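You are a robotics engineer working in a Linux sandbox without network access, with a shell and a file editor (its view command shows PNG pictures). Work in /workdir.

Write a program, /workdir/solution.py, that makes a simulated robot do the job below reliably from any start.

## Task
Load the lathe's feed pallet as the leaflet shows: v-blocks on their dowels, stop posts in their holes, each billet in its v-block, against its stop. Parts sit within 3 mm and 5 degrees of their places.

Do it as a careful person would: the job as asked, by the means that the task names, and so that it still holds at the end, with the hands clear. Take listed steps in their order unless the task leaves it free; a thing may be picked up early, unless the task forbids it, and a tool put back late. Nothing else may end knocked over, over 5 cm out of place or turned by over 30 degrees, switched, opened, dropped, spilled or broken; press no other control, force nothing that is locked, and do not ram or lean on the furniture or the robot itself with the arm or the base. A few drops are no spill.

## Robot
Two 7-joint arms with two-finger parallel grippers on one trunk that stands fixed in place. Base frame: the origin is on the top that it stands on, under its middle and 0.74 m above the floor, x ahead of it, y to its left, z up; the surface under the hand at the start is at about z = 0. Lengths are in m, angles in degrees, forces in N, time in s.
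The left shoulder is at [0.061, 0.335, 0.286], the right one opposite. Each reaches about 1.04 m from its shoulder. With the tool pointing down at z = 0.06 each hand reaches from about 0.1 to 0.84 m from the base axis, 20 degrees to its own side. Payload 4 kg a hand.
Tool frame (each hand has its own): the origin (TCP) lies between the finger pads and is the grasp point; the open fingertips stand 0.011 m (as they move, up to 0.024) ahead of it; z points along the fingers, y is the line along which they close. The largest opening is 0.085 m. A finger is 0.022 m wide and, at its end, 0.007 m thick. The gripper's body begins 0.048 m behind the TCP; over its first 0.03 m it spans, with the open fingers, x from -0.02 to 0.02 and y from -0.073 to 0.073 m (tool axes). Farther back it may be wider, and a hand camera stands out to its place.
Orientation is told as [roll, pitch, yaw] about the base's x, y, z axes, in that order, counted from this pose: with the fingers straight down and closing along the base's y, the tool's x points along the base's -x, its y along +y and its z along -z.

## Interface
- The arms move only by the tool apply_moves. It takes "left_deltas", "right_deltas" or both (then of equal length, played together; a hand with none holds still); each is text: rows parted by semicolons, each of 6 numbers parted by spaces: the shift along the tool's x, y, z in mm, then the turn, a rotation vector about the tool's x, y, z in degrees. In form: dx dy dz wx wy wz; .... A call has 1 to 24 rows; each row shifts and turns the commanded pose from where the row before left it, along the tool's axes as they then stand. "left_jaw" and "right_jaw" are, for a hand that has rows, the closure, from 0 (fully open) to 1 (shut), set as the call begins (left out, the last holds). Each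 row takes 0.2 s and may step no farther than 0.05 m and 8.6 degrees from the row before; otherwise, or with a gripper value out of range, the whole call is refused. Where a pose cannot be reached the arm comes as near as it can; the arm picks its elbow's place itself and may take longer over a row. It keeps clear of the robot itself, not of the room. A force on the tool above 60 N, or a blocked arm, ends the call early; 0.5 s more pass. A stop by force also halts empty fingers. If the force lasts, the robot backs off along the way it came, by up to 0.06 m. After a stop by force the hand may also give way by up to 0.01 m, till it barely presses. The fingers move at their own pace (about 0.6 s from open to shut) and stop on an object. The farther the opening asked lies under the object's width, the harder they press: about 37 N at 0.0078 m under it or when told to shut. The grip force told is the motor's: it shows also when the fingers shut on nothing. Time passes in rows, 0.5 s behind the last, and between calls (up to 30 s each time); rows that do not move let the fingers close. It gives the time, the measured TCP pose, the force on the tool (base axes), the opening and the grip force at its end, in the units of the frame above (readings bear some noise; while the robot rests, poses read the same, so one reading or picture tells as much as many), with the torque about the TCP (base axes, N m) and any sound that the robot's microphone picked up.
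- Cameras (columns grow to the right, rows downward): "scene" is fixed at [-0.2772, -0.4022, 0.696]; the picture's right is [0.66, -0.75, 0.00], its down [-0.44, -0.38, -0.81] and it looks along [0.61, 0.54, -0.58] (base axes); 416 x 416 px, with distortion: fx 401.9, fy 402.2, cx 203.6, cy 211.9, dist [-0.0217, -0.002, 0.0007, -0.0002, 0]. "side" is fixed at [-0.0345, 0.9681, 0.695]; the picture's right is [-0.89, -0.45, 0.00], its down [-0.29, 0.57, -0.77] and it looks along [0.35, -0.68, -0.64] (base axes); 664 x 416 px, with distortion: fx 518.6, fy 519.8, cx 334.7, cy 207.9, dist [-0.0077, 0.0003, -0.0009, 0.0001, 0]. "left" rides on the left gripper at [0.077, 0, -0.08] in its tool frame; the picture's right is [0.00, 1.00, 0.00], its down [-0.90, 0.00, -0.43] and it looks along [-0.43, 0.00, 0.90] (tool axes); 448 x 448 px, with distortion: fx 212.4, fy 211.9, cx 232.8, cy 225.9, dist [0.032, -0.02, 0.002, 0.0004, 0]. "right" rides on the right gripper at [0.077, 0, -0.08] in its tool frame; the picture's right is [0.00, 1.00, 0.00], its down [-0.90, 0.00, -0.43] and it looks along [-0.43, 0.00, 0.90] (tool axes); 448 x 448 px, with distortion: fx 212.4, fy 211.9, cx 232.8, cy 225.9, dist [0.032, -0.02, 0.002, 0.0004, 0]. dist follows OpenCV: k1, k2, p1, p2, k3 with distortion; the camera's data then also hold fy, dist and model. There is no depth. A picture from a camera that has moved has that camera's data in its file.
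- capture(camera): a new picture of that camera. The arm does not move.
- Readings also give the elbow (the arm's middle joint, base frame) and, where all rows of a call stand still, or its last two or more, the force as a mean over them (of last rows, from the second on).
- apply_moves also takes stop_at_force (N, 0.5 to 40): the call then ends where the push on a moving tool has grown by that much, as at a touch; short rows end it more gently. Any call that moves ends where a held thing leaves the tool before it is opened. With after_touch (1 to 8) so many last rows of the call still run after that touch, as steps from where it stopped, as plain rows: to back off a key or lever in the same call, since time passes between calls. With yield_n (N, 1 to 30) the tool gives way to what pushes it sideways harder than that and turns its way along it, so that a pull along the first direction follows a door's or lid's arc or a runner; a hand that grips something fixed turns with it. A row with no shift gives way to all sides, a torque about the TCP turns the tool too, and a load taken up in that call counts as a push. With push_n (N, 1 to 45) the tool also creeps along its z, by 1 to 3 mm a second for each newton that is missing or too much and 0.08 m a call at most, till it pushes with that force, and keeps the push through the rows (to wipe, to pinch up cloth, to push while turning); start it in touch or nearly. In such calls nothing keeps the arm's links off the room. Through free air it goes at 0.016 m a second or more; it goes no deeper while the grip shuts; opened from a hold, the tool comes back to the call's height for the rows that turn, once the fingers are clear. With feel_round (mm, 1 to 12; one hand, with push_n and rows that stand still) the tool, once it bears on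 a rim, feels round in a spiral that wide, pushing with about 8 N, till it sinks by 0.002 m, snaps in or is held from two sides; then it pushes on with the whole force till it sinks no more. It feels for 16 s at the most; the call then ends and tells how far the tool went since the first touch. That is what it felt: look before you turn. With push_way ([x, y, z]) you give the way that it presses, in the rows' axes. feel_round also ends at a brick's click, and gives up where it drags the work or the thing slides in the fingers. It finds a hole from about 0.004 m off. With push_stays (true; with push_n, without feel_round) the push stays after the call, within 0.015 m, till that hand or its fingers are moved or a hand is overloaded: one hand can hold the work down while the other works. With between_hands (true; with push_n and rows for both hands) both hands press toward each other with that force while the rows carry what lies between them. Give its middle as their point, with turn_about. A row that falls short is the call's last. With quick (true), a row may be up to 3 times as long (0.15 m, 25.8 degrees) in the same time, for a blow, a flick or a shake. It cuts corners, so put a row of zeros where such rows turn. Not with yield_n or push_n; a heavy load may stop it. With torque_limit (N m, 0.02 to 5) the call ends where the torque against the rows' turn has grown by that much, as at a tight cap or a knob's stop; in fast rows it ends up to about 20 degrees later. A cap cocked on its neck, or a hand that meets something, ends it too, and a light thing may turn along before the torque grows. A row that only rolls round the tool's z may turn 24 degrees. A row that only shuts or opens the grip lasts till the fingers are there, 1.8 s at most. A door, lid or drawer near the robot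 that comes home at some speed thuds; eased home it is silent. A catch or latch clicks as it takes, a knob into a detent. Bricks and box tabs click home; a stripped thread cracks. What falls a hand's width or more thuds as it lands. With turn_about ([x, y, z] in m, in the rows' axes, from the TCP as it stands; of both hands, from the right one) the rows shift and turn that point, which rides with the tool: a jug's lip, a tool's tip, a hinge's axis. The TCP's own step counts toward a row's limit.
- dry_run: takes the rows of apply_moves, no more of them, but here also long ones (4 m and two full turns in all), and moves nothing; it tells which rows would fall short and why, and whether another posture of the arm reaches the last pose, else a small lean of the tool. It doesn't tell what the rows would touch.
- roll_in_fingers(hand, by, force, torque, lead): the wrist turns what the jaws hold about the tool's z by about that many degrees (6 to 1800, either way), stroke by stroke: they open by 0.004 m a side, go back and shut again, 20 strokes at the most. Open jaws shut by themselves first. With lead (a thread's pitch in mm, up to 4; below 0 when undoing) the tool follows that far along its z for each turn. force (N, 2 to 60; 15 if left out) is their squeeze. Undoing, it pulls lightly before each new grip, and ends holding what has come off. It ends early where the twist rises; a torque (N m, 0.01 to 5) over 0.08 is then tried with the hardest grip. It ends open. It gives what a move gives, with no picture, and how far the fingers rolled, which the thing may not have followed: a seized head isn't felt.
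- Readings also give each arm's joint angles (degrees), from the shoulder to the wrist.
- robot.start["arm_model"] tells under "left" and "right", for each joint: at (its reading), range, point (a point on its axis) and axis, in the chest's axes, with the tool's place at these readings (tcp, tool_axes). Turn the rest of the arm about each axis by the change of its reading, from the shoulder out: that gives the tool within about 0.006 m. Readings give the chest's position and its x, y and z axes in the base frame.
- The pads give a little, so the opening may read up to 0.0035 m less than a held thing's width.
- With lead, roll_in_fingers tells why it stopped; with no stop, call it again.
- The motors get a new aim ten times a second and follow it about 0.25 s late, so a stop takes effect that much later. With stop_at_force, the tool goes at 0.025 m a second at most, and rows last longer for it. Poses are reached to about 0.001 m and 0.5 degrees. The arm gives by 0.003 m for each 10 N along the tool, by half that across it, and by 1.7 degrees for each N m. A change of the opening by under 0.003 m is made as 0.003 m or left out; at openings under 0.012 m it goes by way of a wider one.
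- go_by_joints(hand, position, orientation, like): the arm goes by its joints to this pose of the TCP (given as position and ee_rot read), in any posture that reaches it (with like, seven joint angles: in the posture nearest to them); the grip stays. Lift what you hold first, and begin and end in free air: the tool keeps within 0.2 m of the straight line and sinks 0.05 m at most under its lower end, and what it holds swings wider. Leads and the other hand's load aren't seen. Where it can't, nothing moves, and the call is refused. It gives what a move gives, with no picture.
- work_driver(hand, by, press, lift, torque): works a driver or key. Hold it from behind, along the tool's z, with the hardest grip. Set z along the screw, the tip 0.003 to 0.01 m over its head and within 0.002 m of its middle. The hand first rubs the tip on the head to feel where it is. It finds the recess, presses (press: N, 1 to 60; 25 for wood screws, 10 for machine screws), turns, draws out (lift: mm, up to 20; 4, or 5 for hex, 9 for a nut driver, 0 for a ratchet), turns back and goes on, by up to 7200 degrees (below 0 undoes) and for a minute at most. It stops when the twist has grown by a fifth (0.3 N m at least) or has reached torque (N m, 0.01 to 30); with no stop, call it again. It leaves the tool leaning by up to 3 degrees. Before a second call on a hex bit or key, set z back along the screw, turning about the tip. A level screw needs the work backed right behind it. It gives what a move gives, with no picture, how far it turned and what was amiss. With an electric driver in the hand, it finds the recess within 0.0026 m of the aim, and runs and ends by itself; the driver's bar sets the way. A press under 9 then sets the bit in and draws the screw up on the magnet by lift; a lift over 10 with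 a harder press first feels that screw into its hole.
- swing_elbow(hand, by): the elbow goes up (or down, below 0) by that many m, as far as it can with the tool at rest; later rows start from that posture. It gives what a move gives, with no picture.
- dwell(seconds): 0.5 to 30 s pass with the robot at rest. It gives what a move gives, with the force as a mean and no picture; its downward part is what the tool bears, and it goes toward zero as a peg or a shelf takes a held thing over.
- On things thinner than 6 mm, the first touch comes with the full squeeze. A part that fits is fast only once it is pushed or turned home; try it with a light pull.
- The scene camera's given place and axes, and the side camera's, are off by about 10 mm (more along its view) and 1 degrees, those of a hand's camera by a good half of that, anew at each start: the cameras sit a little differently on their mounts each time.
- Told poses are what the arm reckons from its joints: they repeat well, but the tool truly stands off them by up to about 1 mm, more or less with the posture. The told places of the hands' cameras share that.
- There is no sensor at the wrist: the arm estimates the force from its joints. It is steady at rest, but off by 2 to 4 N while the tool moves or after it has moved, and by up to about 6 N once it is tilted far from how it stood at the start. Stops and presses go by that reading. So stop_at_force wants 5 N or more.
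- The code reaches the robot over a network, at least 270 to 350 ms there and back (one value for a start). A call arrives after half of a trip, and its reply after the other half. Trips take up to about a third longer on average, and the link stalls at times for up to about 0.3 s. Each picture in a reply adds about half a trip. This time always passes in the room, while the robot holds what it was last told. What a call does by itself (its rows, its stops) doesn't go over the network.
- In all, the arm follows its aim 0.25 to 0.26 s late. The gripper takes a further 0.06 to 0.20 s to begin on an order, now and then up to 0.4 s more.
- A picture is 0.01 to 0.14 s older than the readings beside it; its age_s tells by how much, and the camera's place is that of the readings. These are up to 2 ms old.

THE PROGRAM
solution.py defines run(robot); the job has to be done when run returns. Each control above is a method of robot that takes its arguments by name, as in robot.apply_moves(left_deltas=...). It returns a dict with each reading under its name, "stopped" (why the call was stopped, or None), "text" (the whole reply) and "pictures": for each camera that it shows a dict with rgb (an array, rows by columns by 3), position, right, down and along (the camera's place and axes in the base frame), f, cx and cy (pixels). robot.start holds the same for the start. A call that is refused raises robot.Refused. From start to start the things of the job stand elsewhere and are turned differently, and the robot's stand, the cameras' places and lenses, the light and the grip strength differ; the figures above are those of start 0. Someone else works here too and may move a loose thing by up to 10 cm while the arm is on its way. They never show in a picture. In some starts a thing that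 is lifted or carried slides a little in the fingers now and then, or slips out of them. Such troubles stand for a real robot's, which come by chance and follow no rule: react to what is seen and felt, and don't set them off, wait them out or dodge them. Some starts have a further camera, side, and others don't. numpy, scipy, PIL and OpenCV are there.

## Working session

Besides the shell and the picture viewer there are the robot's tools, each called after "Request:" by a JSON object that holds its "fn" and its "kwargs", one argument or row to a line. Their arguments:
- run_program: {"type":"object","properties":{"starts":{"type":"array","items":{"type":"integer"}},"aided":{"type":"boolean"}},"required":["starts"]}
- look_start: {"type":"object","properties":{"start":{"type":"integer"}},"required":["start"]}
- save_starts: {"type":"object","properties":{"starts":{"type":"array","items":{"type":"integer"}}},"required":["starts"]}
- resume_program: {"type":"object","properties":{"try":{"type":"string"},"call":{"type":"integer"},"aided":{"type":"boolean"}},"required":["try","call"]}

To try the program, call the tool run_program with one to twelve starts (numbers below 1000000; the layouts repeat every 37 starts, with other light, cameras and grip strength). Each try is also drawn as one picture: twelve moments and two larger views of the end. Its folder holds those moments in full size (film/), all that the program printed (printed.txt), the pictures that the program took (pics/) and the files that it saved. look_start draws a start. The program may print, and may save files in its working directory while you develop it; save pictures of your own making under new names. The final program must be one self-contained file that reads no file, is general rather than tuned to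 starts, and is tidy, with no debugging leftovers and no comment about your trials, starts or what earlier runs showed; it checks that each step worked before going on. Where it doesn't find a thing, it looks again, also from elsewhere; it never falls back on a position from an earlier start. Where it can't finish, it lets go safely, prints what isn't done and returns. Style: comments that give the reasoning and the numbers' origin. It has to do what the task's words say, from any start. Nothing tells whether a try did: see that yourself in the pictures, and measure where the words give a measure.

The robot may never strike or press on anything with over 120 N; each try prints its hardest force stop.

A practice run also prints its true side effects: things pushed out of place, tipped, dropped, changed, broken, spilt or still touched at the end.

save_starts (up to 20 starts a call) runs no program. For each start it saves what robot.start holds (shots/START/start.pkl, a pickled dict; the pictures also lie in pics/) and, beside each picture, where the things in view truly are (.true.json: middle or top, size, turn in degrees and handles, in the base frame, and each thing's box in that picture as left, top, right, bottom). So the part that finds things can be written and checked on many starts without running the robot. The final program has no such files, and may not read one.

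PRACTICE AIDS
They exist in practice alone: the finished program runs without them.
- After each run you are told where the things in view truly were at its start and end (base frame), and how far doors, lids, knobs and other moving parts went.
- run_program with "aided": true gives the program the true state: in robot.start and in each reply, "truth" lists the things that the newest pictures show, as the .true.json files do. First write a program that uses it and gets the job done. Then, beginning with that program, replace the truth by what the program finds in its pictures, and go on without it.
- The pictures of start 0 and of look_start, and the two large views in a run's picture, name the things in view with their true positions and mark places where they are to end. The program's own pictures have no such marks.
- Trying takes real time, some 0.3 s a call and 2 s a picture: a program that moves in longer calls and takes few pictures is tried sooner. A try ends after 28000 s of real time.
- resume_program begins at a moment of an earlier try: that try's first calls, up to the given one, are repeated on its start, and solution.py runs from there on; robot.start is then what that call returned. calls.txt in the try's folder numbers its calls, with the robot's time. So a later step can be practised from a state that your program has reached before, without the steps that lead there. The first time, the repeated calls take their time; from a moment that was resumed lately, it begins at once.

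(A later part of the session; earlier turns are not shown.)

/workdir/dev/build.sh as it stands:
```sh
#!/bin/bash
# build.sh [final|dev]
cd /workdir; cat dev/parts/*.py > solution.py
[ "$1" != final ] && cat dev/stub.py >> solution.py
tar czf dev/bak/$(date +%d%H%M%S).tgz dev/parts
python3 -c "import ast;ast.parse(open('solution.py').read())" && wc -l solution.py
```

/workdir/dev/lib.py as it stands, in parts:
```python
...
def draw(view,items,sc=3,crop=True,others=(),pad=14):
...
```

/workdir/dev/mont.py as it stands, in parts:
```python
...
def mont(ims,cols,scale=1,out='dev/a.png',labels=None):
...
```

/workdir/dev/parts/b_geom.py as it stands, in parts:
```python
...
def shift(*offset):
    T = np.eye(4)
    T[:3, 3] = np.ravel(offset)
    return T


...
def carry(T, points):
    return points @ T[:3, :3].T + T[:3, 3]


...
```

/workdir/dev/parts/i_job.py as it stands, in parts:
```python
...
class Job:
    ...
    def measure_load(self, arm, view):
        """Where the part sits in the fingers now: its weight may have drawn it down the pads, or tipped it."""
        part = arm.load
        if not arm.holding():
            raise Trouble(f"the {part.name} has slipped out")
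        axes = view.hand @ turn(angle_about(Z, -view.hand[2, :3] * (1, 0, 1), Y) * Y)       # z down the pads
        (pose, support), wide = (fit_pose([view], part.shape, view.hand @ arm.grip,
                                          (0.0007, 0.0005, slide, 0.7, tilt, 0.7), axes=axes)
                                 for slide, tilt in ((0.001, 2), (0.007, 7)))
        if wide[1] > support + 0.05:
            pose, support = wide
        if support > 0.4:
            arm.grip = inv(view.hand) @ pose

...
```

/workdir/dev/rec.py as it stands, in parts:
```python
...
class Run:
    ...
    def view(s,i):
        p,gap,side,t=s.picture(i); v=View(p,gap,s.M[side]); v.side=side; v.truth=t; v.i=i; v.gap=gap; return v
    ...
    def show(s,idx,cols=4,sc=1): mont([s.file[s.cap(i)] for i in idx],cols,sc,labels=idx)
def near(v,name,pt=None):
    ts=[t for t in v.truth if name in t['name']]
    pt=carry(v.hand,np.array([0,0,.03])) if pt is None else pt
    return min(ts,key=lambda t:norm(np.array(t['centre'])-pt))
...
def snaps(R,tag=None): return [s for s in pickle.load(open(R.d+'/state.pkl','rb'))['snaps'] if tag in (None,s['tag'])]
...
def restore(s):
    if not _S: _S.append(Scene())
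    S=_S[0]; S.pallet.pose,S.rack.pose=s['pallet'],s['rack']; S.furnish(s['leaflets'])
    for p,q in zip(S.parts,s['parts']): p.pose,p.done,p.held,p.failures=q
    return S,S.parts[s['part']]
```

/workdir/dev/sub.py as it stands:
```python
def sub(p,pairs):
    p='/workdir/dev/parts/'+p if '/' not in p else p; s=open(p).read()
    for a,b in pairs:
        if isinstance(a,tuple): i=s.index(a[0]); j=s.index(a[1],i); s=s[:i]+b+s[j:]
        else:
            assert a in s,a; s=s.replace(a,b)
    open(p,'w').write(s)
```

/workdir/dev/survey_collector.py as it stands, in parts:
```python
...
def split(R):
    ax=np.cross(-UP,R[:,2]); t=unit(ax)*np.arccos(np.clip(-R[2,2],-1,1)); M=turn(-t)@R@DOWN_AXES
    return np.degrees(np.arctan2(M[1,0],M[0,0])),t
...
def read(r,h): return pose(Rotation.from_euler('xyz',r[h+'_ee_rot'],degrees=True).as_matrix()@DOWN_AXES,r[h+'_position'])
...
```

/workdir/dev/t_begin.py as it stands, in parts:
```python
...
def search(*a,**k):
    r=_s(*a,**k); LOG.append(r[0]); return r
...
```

```bash
cd /workdir && grep -A16 -E "^11[0-9] .*plan" runs/028_start1032/log.txt | cut -c1-150 | head -24; echo; grep -B7 -A6 FEEL runs/028_start1027/log.txt | cut -c1-150; echo;  grep -B9 -A2 "NOT SEATED" runs/028_start102[679]/log.txt | cut -d/ -f3- | cut -c9-130; cat > dev/x.py <<'EOF'
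exec(open('/workdir/dev/rec.py').read())
R=Run('028_start1032'); R.show([113,115,120,122,124,128],3,1)
EOF
python3 dev/x.py
```

```text
110 225s plan yellow v-block 1.38 left [0.31, 17.17, 0.03, 14.97, 5.64, 110.64] (0.048, 0.064, None, None)
114 232s refit yellow v-block 0.77 moved(-0.2 0.9 -1.1)0.0deg 
114 232s plan yellow v-block 1.25 left [0.31, 17.33, 0.03, 14.99, 5.59, 110.47] (0.048, 0.064, None, None)
116 237s guarded free off (-0.2 -0.5 -0.7) 0.2deg F (0.5 0.4 2.5)
117 239s shut gap 48.0 F (0.4 0.1 2.9) 21.1
120 245s inhand yellow v-block 0.17/0.19 moved(0.0 0.0 0.0)0.0deg  gap 48.0
120 245s pallet 0.80 moved(-0.7 -0.2 -0.6)0.0deg 
124 250s inhand yellow v-block 0.20/0.40 moved(0.0 0.0 0.0)0.0deg  gap 48.0
124 250s pallet 0.70 moved(0.5 0.2 0.3)0.1deg 
129 257s guarded touch off (-0.3 0.3 17.4) 0.4deg F (1.6 0.3 -0.8)
130 259s guarded touch off (0.2 0.1 15.0) 0.1deg F (1.3 -0.2 0.3)
131 260s guarded touch off (0.0 0.0 14.9) 0.0deg F (1.1 -0.3 0.5)
132 262s guarded touch off (0.0 0.0 15.0) 0.1deg F (0.4 -0.1 0.7)
133 264s guarded touch off (0.1 0.0 14.9) 0.0deg F (0.4 -0.1 1.3)
134 265s guarded touch off (0.1 -0.1 14.9) 0.1deg F (0.1 0.0 0.7)
135 265s inhand yellow v-block 0.25/0.73 moved(2.8 0.1 12.3)0.6deg  gap 48.0
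139 271s pallet 0.77 moved(-0.8 -0.3 -0.3)0.1deg 
139 271s refit yellow v-block 0.83 moved(-1.3 -0.1 -0.2)0.8deg 
139 271s SEATED yellow v-block 0.7mm 0.8deg

176 357s guarded touch off (-0.0 0.5 16.2) 0.2deg F (0.8 -1.2 2.6)
177 359s guarded touch off (0.1 0.3 14.0) 0.3deg F (0.8 -1.4 1.9)
178 361s guarded touch off (0.2 0.6 14.1) 0.0deg F (1.1 -2.1 1.2)
179 363s guarded touch off (-0.3 0.3 14.2) 0.1deg F (0.8 -0.3 1.2)
180 365s guarded touch off (0.5 0.7 14.2) 0.0deg F (0.3 -0.6 1.9)
181 367s guarded touch off (0.0 0.6 14.1) 0.0deg F (1.4 -0.4 0.3)
182 374s STOP stopped in row 2 (right hand): it sank and bears again, or is held from two sides; the commanded pose is now the measured one
182 374s FEEL (-3.3 -3.9 -11.0)  stopped in row 2 (right hand): it sank and bears again, or is held from two sides; the commanded pose is now the meas
183 374s inhand white v-block 0.65/0.66 moved(-0.1 -0.1 0.0)0.2deg  gap 47.9
187 380s pallet 0.91 moved(-0.3 0.4 0.2)0.0deg 
187 380s refit white v-block 0.78 moved(-0.2 0.8 -0.1)0.2deg 
187 380s SEATED white v-block 0.5mm 0.2deg
187 380s plan stop post 1 0.10 right [0.53, 40.34, 0.07, 0.0, -0.0, 169.11] (0.016, 0.032, None, None)
191 387s refit stop post 1 0.76 moved(2.5 0.4 -0.2)0.2deg 
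--
260 510s guarded touch off (0.1 0.6 19.7) 0.2deg F (0.8 -1.6 2.0)
261 512s guarded touch off (0.0 0.0 17.7) 0.0deg F (0.1 -1.0 2.5)
262 514s guarded touch off (-0.1 0.0 17.7) 0.0deg F (-0.4 -0.9 2.3)
263 516s guarded touch off (0.0 0.0 17.7) 0.0deg F (-0.2 -1.2 1.9)
264 517s guarded touch off (-0.1 0.0 17.7) 0.0deg F (-0.1 -1.5 1.3)
265 519s guarded touch off (0.0 0.0 17.7) 0.0deg F (-0.5 -1.5 0.9)
266 526s STOP stopped in row 2 (right hand): it sank and bears again, or is held from two sides; the commanded pose is now the measured one
266 526s FEEL (-2.3 -3.8 -13.1)  stopped in row 2 (right hand): it sank and bears again, or is held from two sides; the commanded pose is now the meas
267 526s inhand stop post 3 0.86/0.86 moved(-0.3 0.1 -0.1)1.4deg  gap 15.7
271 532s pallet 0.94 moved(0.1 -0.0 0.0)0.0deg 
271 532s refit stop post 3 0.79 moved(0.7 -0.5 -0.8)1.0deg 
271 532s SEATED stop post 3 1.1mm 1.0deg
271 532s plan stop post 4 0.02 right [0.62, 49.55, 0.07, 0.0, -0.0, 189.9] (0.016, 0.032, None, None)
275 540s refit stop post 4 0.75 moved(1.0 0.2 -0.0)0.5deg 

287 565s pallet 0.76 moved(0.0 -0.3 0.1)0.0deg 
292 573s guarded touch off (0.0 -0.1 4.7) 0.3deg F (0.5 0.8 -3.7)
294 574s pallet 0.77 moved(0.1 0.1 -0.2)0.0deg 
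294 574s stopgap aluminium billet guess 5.3 seen 5.3 sup 0.79 
296 577s pallet 0.78 moved(-0.5 0.1 -0.2)0.0deg 
296 577s stopgap aluminium billet guess -2.0 seen -1.9 sup 0.78 
300 583s pallet 0.82 moved(0.3 0.3 0.1)0.0deg 
300 583s refit aluminium billet 0.75 moved(2.2 0.2 0.1)0.4deg 
300 583s stopgap aluminium billet guess 0.0 seen -2.1 sup 0.75 
300 583s NOT SEATED aluminium billet 2.1mm 0.3deg
300 583s plan aluminium billet 1.16 left [0.29, -5.14, 0.08, -0.6, 7.98, 184.33] (0.045, 0.061, None, None)
304 588s search aluminium billet 0.22 None 

441 860s refit stop post 5 0.84 moved(-1.3 0.6 -0.1)3.4deg 
441 860s SEATED stop post 5 1.3mm 3.8deg
441 860s pallet 0.86 moved(0.0 0.0 -0.0)0.0deg 
441 860s refit nylon billet 0.86 moved(-1.4 -0.2 -1.0)0.4deg 
441 860s stopgap nylon billet guess 0.0 seen 0.1 sup 0.86 
441 860s SEATED nylon billet 0.2mm 0.5deg
441 860s pallet 0.86 moved(0.0 0.0 -0.0)0.0deg 
441 860s refit brass billet 0.87 moved(1.5 0.9 -0.0)0.7deg 
441 860s stopgap brass billet guess 0.0 seen 2.0 sup 0.78 
441 860s NOT SEATED brass billet 2.8mm 0.6deg
441 860s pallet 0.87 moved(0.2 -0.0 -0.2)0.0deg 
441 860s refit steel billet 0.65 moved(-0.9 -0.3 -0.5)0.8deg 

407 789s refit stop post 2 0.71 moved(0.5 0.7 0.1)1.2deg 
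407 789s SEATED stop post 2 0.9mm 1.1deg
407 789s pallet 0.93 moved(0.3 -0.0 0.6)0.0deg 
407 789s refit aluminium billet 0.72 moved(-0.1 -0.3 -0.1)0.7deg 
407 789s stopgap aluminium billet guess 0.0 seen -0.4 sup 0.70 
407 789s SEATED aluminium billet 0.5mm 0.6deg
407 789s pallet 0.94 moved(-0.0 -0.0 0.0)0.0deg 
407 789s refit copper billet 0.76 moved(-0.1 0.6 -0.4)0.5deg 
407 789s stopgap copper billet guess 0.0 seen -2.3 sup 0.74 
407 789s NOT SEATED copper billet 1.7mm 0.4deg
411 800s pallet 0.81 moved(0.1 0.3 -0.3)0.0deg 
411 800s refit stop post 3 0.75 moved(-0.7 -0.0 -0.0)0.4deg 
```

View /workdir/dev/a.png

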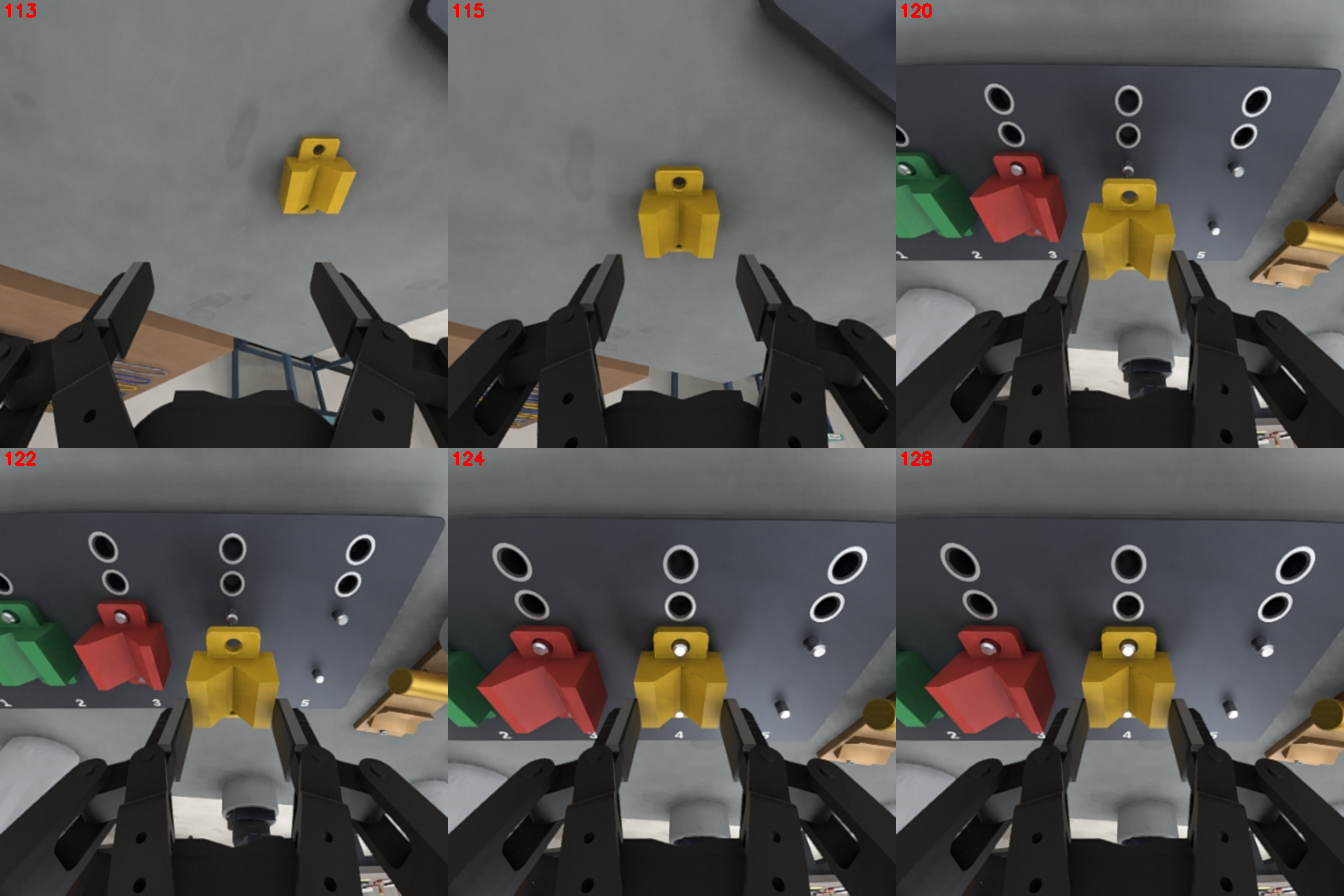

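```bash
cd /workdir && grep -E "mount|^(1[5-8][0-9]|2[45][0-9]) " runs/028_start1027/log.txt | grep -v "guarded touch off (.* 1[47]\.[0-9])" | cut -c1-140 | head -50; cat > dev/x.py <<'EOF'
exec(open('/workdir/dev/rec.py').read())
R=Run('028_start1027'); ims=[]
for s in snaps(R,'inhand'):
    if 155<s['call']<186 or 240<s['call']<260:
        S,p=restore(s); v=R.view(s['call']); im=draw(v,[(S.pallet.shape,S.pallet.pose),(p.shape,v.hand@s['grip'])],2,False)[200:640,200:720]; cv2.putText(im,str(s['call']),(5,20),0,.7,(0,0,255),2); ims.append(im)
mont(ims,4,.9)
EOF
python3 dev/x.py
```

```text
39 79s mount 0.89 (-0.5 10.0 -4.5)
49 109s mount 0.89 (1.0 2.6 -4.3)
150 318s shut gap 47.9 F (-1.2 -1.3 0.5) 37.0
153 323s inhand white v-block 0.67/0.62 moved(-2.3 0.3 -1.7)1.4deg  gap 47.9
153 323s pallet 0.86 moved(2.6 2.2 0.1)0.6deg 
155 326s inhand white v-block 0.74/0.75 moved(-0.4 -0.0 0.1)1.0deg  gap 47.9
155 326s pallet 0.93 moved(0.4 -0.2 0.3)0.2deg 
160 333s guarded touch off (0.0 0.8 16.2) 0.4deg F (1.6 -1.9 1.9)
166 343s inhand white v-block 0.73/0.72 moved(0.0 0.0 0.1)0.2deg  gap 47.9
169 347s inhand white v-block 0.69/0.69 moved(-0.1 -0.0 0.1)0.2deg  gap 47.9
169 347s pallet 0.86 moved(-0.5 0.1 0.2)0.1deg 
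171 350s inhand white v-block 0.70/0.71 moved(0.1 0.0 -0.1)0.3deg  gap 47.9
171 350s pallet 0.88 moved(0.0 -0.3 -0.2)0.1deg 
176 357s guarded touch off (-0.0 0.5 16.2) 0.2deg F (0.8 -1.2 2.6)
182 374s STOP stopped in row 2 (right hand): it sank and bears again, or is held from two sides; the commanded pose is now the measured one
182 374s FEEL (-3.3 -3.9 -11.0)  stopped in row 2 (right hand): it sank and bears again, or is held from two sides; the commanded pose is no
183 374s inhand white v-block 0.65/0.66 moved(-0.1 -0.1 0.0)0.2deg  gap 47.9
187 380s pallet 0.91 moved(-0.3 0.4 0.2)0.0deg 
187 380s refit white v-block 0.78 moved(-0.2 0.8 -0.1)0.2deg 
187 380s SEATED white v-block 0.5mm 0.2deg
187 380s plan stop post 1 0.10 right [0.53, 40.34, 0.07, 0.0, -0.0, 169.11] (0.016, 0.032, None, None)
240 481s inhand stop post 3 0.85/0.83 moved(-1.7 0.2 -2.0)0.3deg  gap 15.7
240 481s pallet 0.93 moved(-0.5 -0.0 -0.5)0.0deg 
242 484s inhand stop post 3 0.84/0.84 moved(-0.4 0.1 -0.2)0.9deg  gap 15.7
242 484s pallet 0.92 moved(0.1 -0.2 0.2)0.0deg 
247 491s guarded touch off (-0.1 0.6 19.0) 0.1deg F (0.1 -1.3 0.9)
253 500s inhand stop post 3 0.84/0.84 moved(0.0 -0.1 -0.1)0.2deg  gap 15.7
256 504s inhand stop post 3 0.87/0.87 moved(0.2 0.0 -0.2)0.2deg  gap 15.7
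256 504s pallet 0.94 moved(0.0 0.1 -0.2)0.0deg 
258 507s inhand stop post 3 0.81/0.81 moved(-0.1 0.1 -0.4)0.7deg  gap 15.7
258 507s pallet 0.92 moved(0.1 0.1 0.1)0.0deg 
```

View /workdir/dev/a.png

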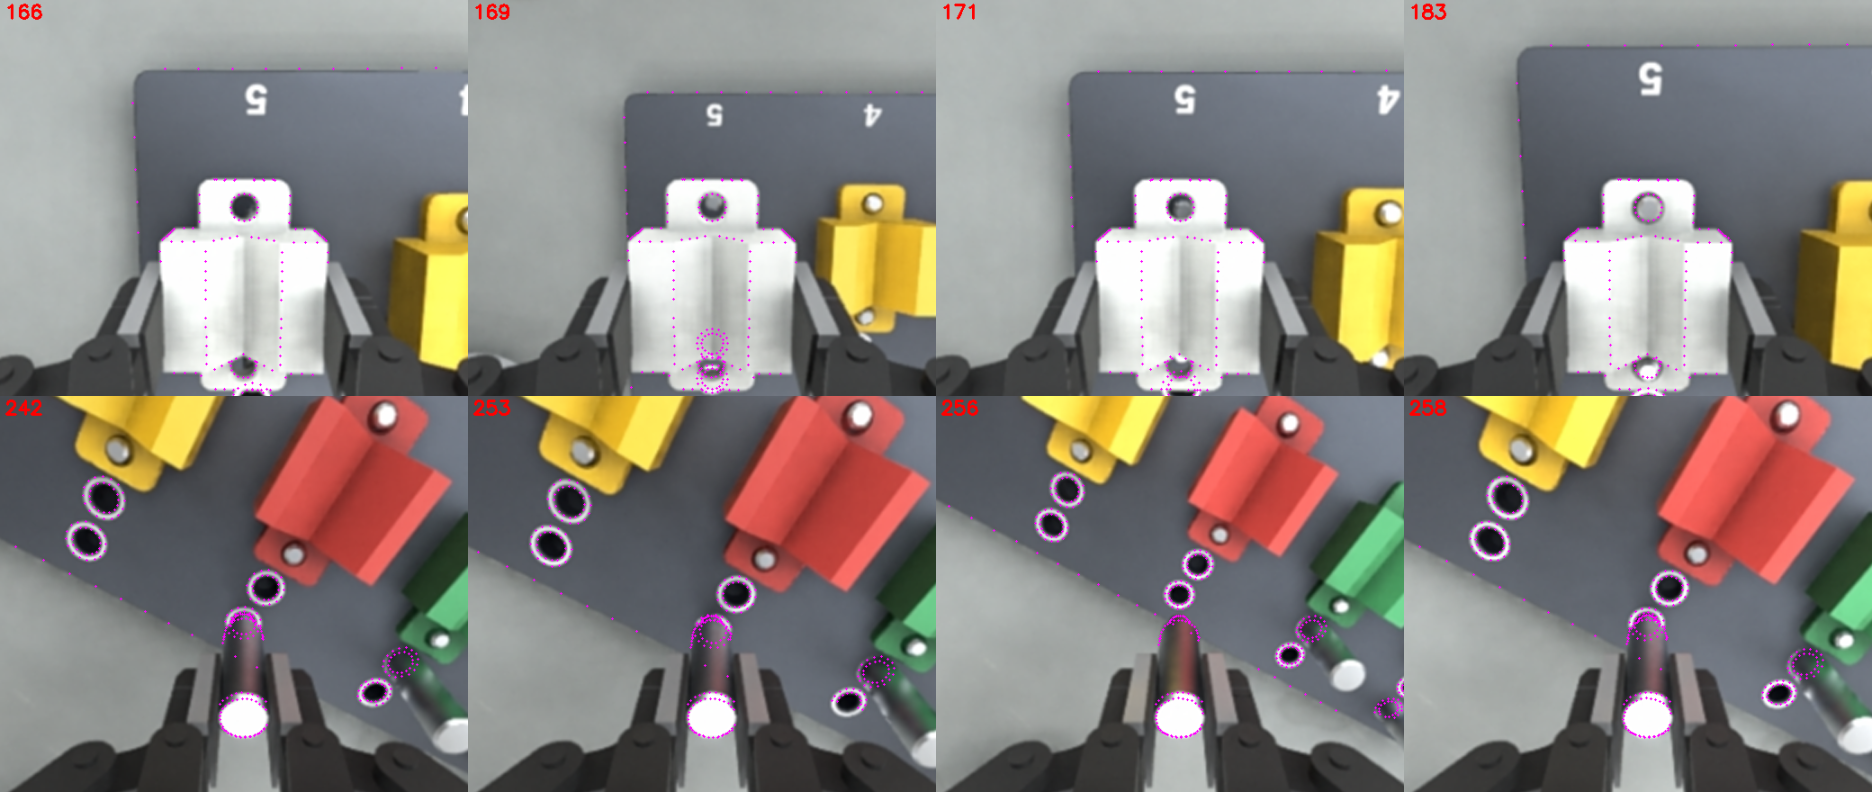

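```bash
cd /workdir && cat > dev/x.py <<'EOF'
import sys; sys.path.insert(0,'/workdir/dev')
from sub import sub
sub('i_job.py',[
(('        (pose, support), wide = (fit_pose','        if support > 0.4:\n            arm.grip'),'''
        def fit(down, slide, tilt):
            start = shift(down * axes[:3, 2]) @ view.hand @ arm.grip
            return fit_pose([view], part.shape, start, (0.0007, 0.0005, slide, 0.7, tilt, 0.7), axes=axes)

        pose, support = fit(0, 0.001, 2)
        for down in (0, 0.010, 0.020):      # each fit reaches about 10 mm; by 25 mm the part is off the pads
            wide = fit(down, 0.007, 7)
            if wide[1] > support + 0.05:
                pose, support = wide
            if support > 0.62:
                break
''')])
EOF
python3 dev/x.py; sed -n '/def measure_load/,/def choose_seat/p' dev/parts/i_job.py; cat > dev/x.py <<'EOF'
exec(open('/workdir/dev/rec.py').read())
import re
_fp=fit_pose; L=[]
def fit_pose(*a,**k):
    r=_fp(*a,**k); L.append(r[1]); return r
class A:
    def holding(s): return True
n=0
for d in sorted(glob.glob('/workdir/runs/02[0-8]_*/state.pkl')):
    run=d.split('/')[-2]; log=open(d[:-9]+'log.txt').read().split('\n')
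    low={int(l.split()[0]):l for l in log if ' inhand ' in l and max(map(float,re.search(r'(\d\.\d\d)/(\d\.\d\d)',l).groups()))<.66}
    if not low: continue
    try: R=Run(run)
    except Exception as e: continue
    for s in snaps(R,'inhand'):
        if s['call'] in low:
            S,p=restore(s); v=R.view(s['call']); a=A(); a.load,a.grip=p,s['grip']; L.clear(); Job.measure_load(None,a,v); n+=1
            if len(L)>2:
                e=''
                if v.truth: e=1e3*(carry(v.hand@a.grip,p.shape.middle)-near(v,p.name[:6])['centre'])
                print(run,s['call'],p.name,np.round(L,2),(1e3*(carry(a.grip,p.shape.middle)-carry(s['grip'],p.shape.middle))).round(1),e)
print(n)
EOF
python3 dev/x.py
```

```text
    def measure_load(self, arm, view):
        """Where the part sits in the fingers now: its weight may have drawn it down the pads, or tipped it."""
        part = arm.load
        if not arm.holding():
            raise Trouble(f"the {part.name} has slipped out")
        axes = view.hand @ turn(angle_about(Z, -view.hand[2, :3] * (1, 0, 1), Y) * Y)       # z down the pads

        def fit(down, slide, tilt):
            start = shift(down * axes[:3, 2]) @ view.hand @ arm.grip
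            return fit_pose([view], part.shape, start, (0.0007, 0.0005, slide, 0.7, tilt, 0.7), axes=axes)

        pose, support = fit(0, 0.001, 2)
        for down in (0, 0.010, 0.020):      # each fit reaches about 10 mm; by 25 mm the part is off the pads
            wide = fit(down, 0.007, 7)
            if wide[1] > support + 0.05:
                pose, support = wide
            if support > 0.62:
                break
        if support > 0.4:
            arm.grip = inv(view.hand) @ pose

    def choose_seat(self, arm, seats):
020_start33 372 steel billet [0.6 0.6 0.6 0.6] [ 0.2 -0.  -0.2] [-0.44  1.29 -0.47]
020_start42 143 green v-block [0.58 0.59 0.59 0.58] [ 0.2 -0.3 -0. ] [-1.46 -1.43 -0.73]
021_start116 128 green v-block [0.56 0.56 0.55 0.55] [0.  0.2 0.4] [-0.5   0.14  0.76]
021_start153 151 green v-block [0.61 0.61 0.6  0.59] [-0.2  0.1 -0. ] [ 0.01 -0.14  0.72]
021_start5 129 green v-block [0.49 0.53 0.53 0.52] [-0.   0.3  1.1] [-0.1  -0.17  1.02]
021_start79 151 green v-block [0.59 0.59 0.59 0.59] [-0.4  0.  -0.1] [ 0.49 -0.68  0.02]
023_start190 126 green v-block [0.58 0.57 0.57 0.57] [-0.7  0.   0. ] [ 0.04 -0.32  0.17]
023_start79 100 white v-block [0.61 0.61 0.61 0.42] [ 0.6  0.  -0.6] [-0.57  0.36  0.07]
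024_start227 172 green v-block [0.59 0.59 0.59 0.58] [-0.1  0.1  0.1] [0.05 0.68 0.71]
024_start264 118 white v-block [0.59 0.6  0.6  0.42] [ 0.   0.  -0.1] [ 0.17  1.18 -0.53]
024_start5 211 green v-block [0.55 0.54 0.54 0.53] [-0.1  0.4  0.2] [-0.84 -0.24 -0.54]
025_start190 164 green v-block [0.57 0.57 0.57 0.56] [-0.4 -0.  -0.2] [ 0.13 -0.01 -0.23]
025_start190 286 stop post 1 [0.61 0.61 0.53 0.51] [-0.  -0.2  0.1] [ 0.75  0.42 -0.97]
025_start190 447 aluminium billet [0.6 0.6 0.6 0.6] [ 0.1 -0.  -0. ] [1.46 0.15 0.24]
025_start264 172 green v-block [0.59 0.6  0.59 0.59] [ 0.1 -0.   0.2] [-1.32 -0.89  0.15]
025_start301 174 green v-block [0.59 0.59 0.59 0.59] [-0.5  0.3 -0.1] [ 0.03 -0.43  0.84]
028_start1028 157 stop post 1 [0.58 0.58 0.57 0.46] [0.8 0.  0.7] 
028_start1028 175 stop post 2 [0.57 0.57 0.56 0.48] [0.3 0.1 0.3] 
028_start1029 189 stop post 2 [0.6  0.6  0.6  0.45] [0.2 0.2 0.1] 
028_start1032 120 yellow v-block [0.17 0.19 0.78] [ 6.8  0.2 22. ] 
028_start1032 124 yellow v-block [0.2  0.4  0.76] [ 6.8 -0.  21.8] 
49
```

```bash
cd /workdir && cat > dev/x.py <<'EOF'
import sys; sys.path.insert(0,'/workdir/dev')
from sub import sub
sub('i_job.py',[('# each fit reaches about 10 mm; by 25 mm the part is off the pads','# each fit reaches some 10 mm on, and by 30 mm the part is out')])
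EOF
python3 dev/x.py; dev/build.sh final; python3 -m pyflakes solution.py 2>/dev/null; awk 'length>120' solution.py | head
```

```text
1882 solution.py
```

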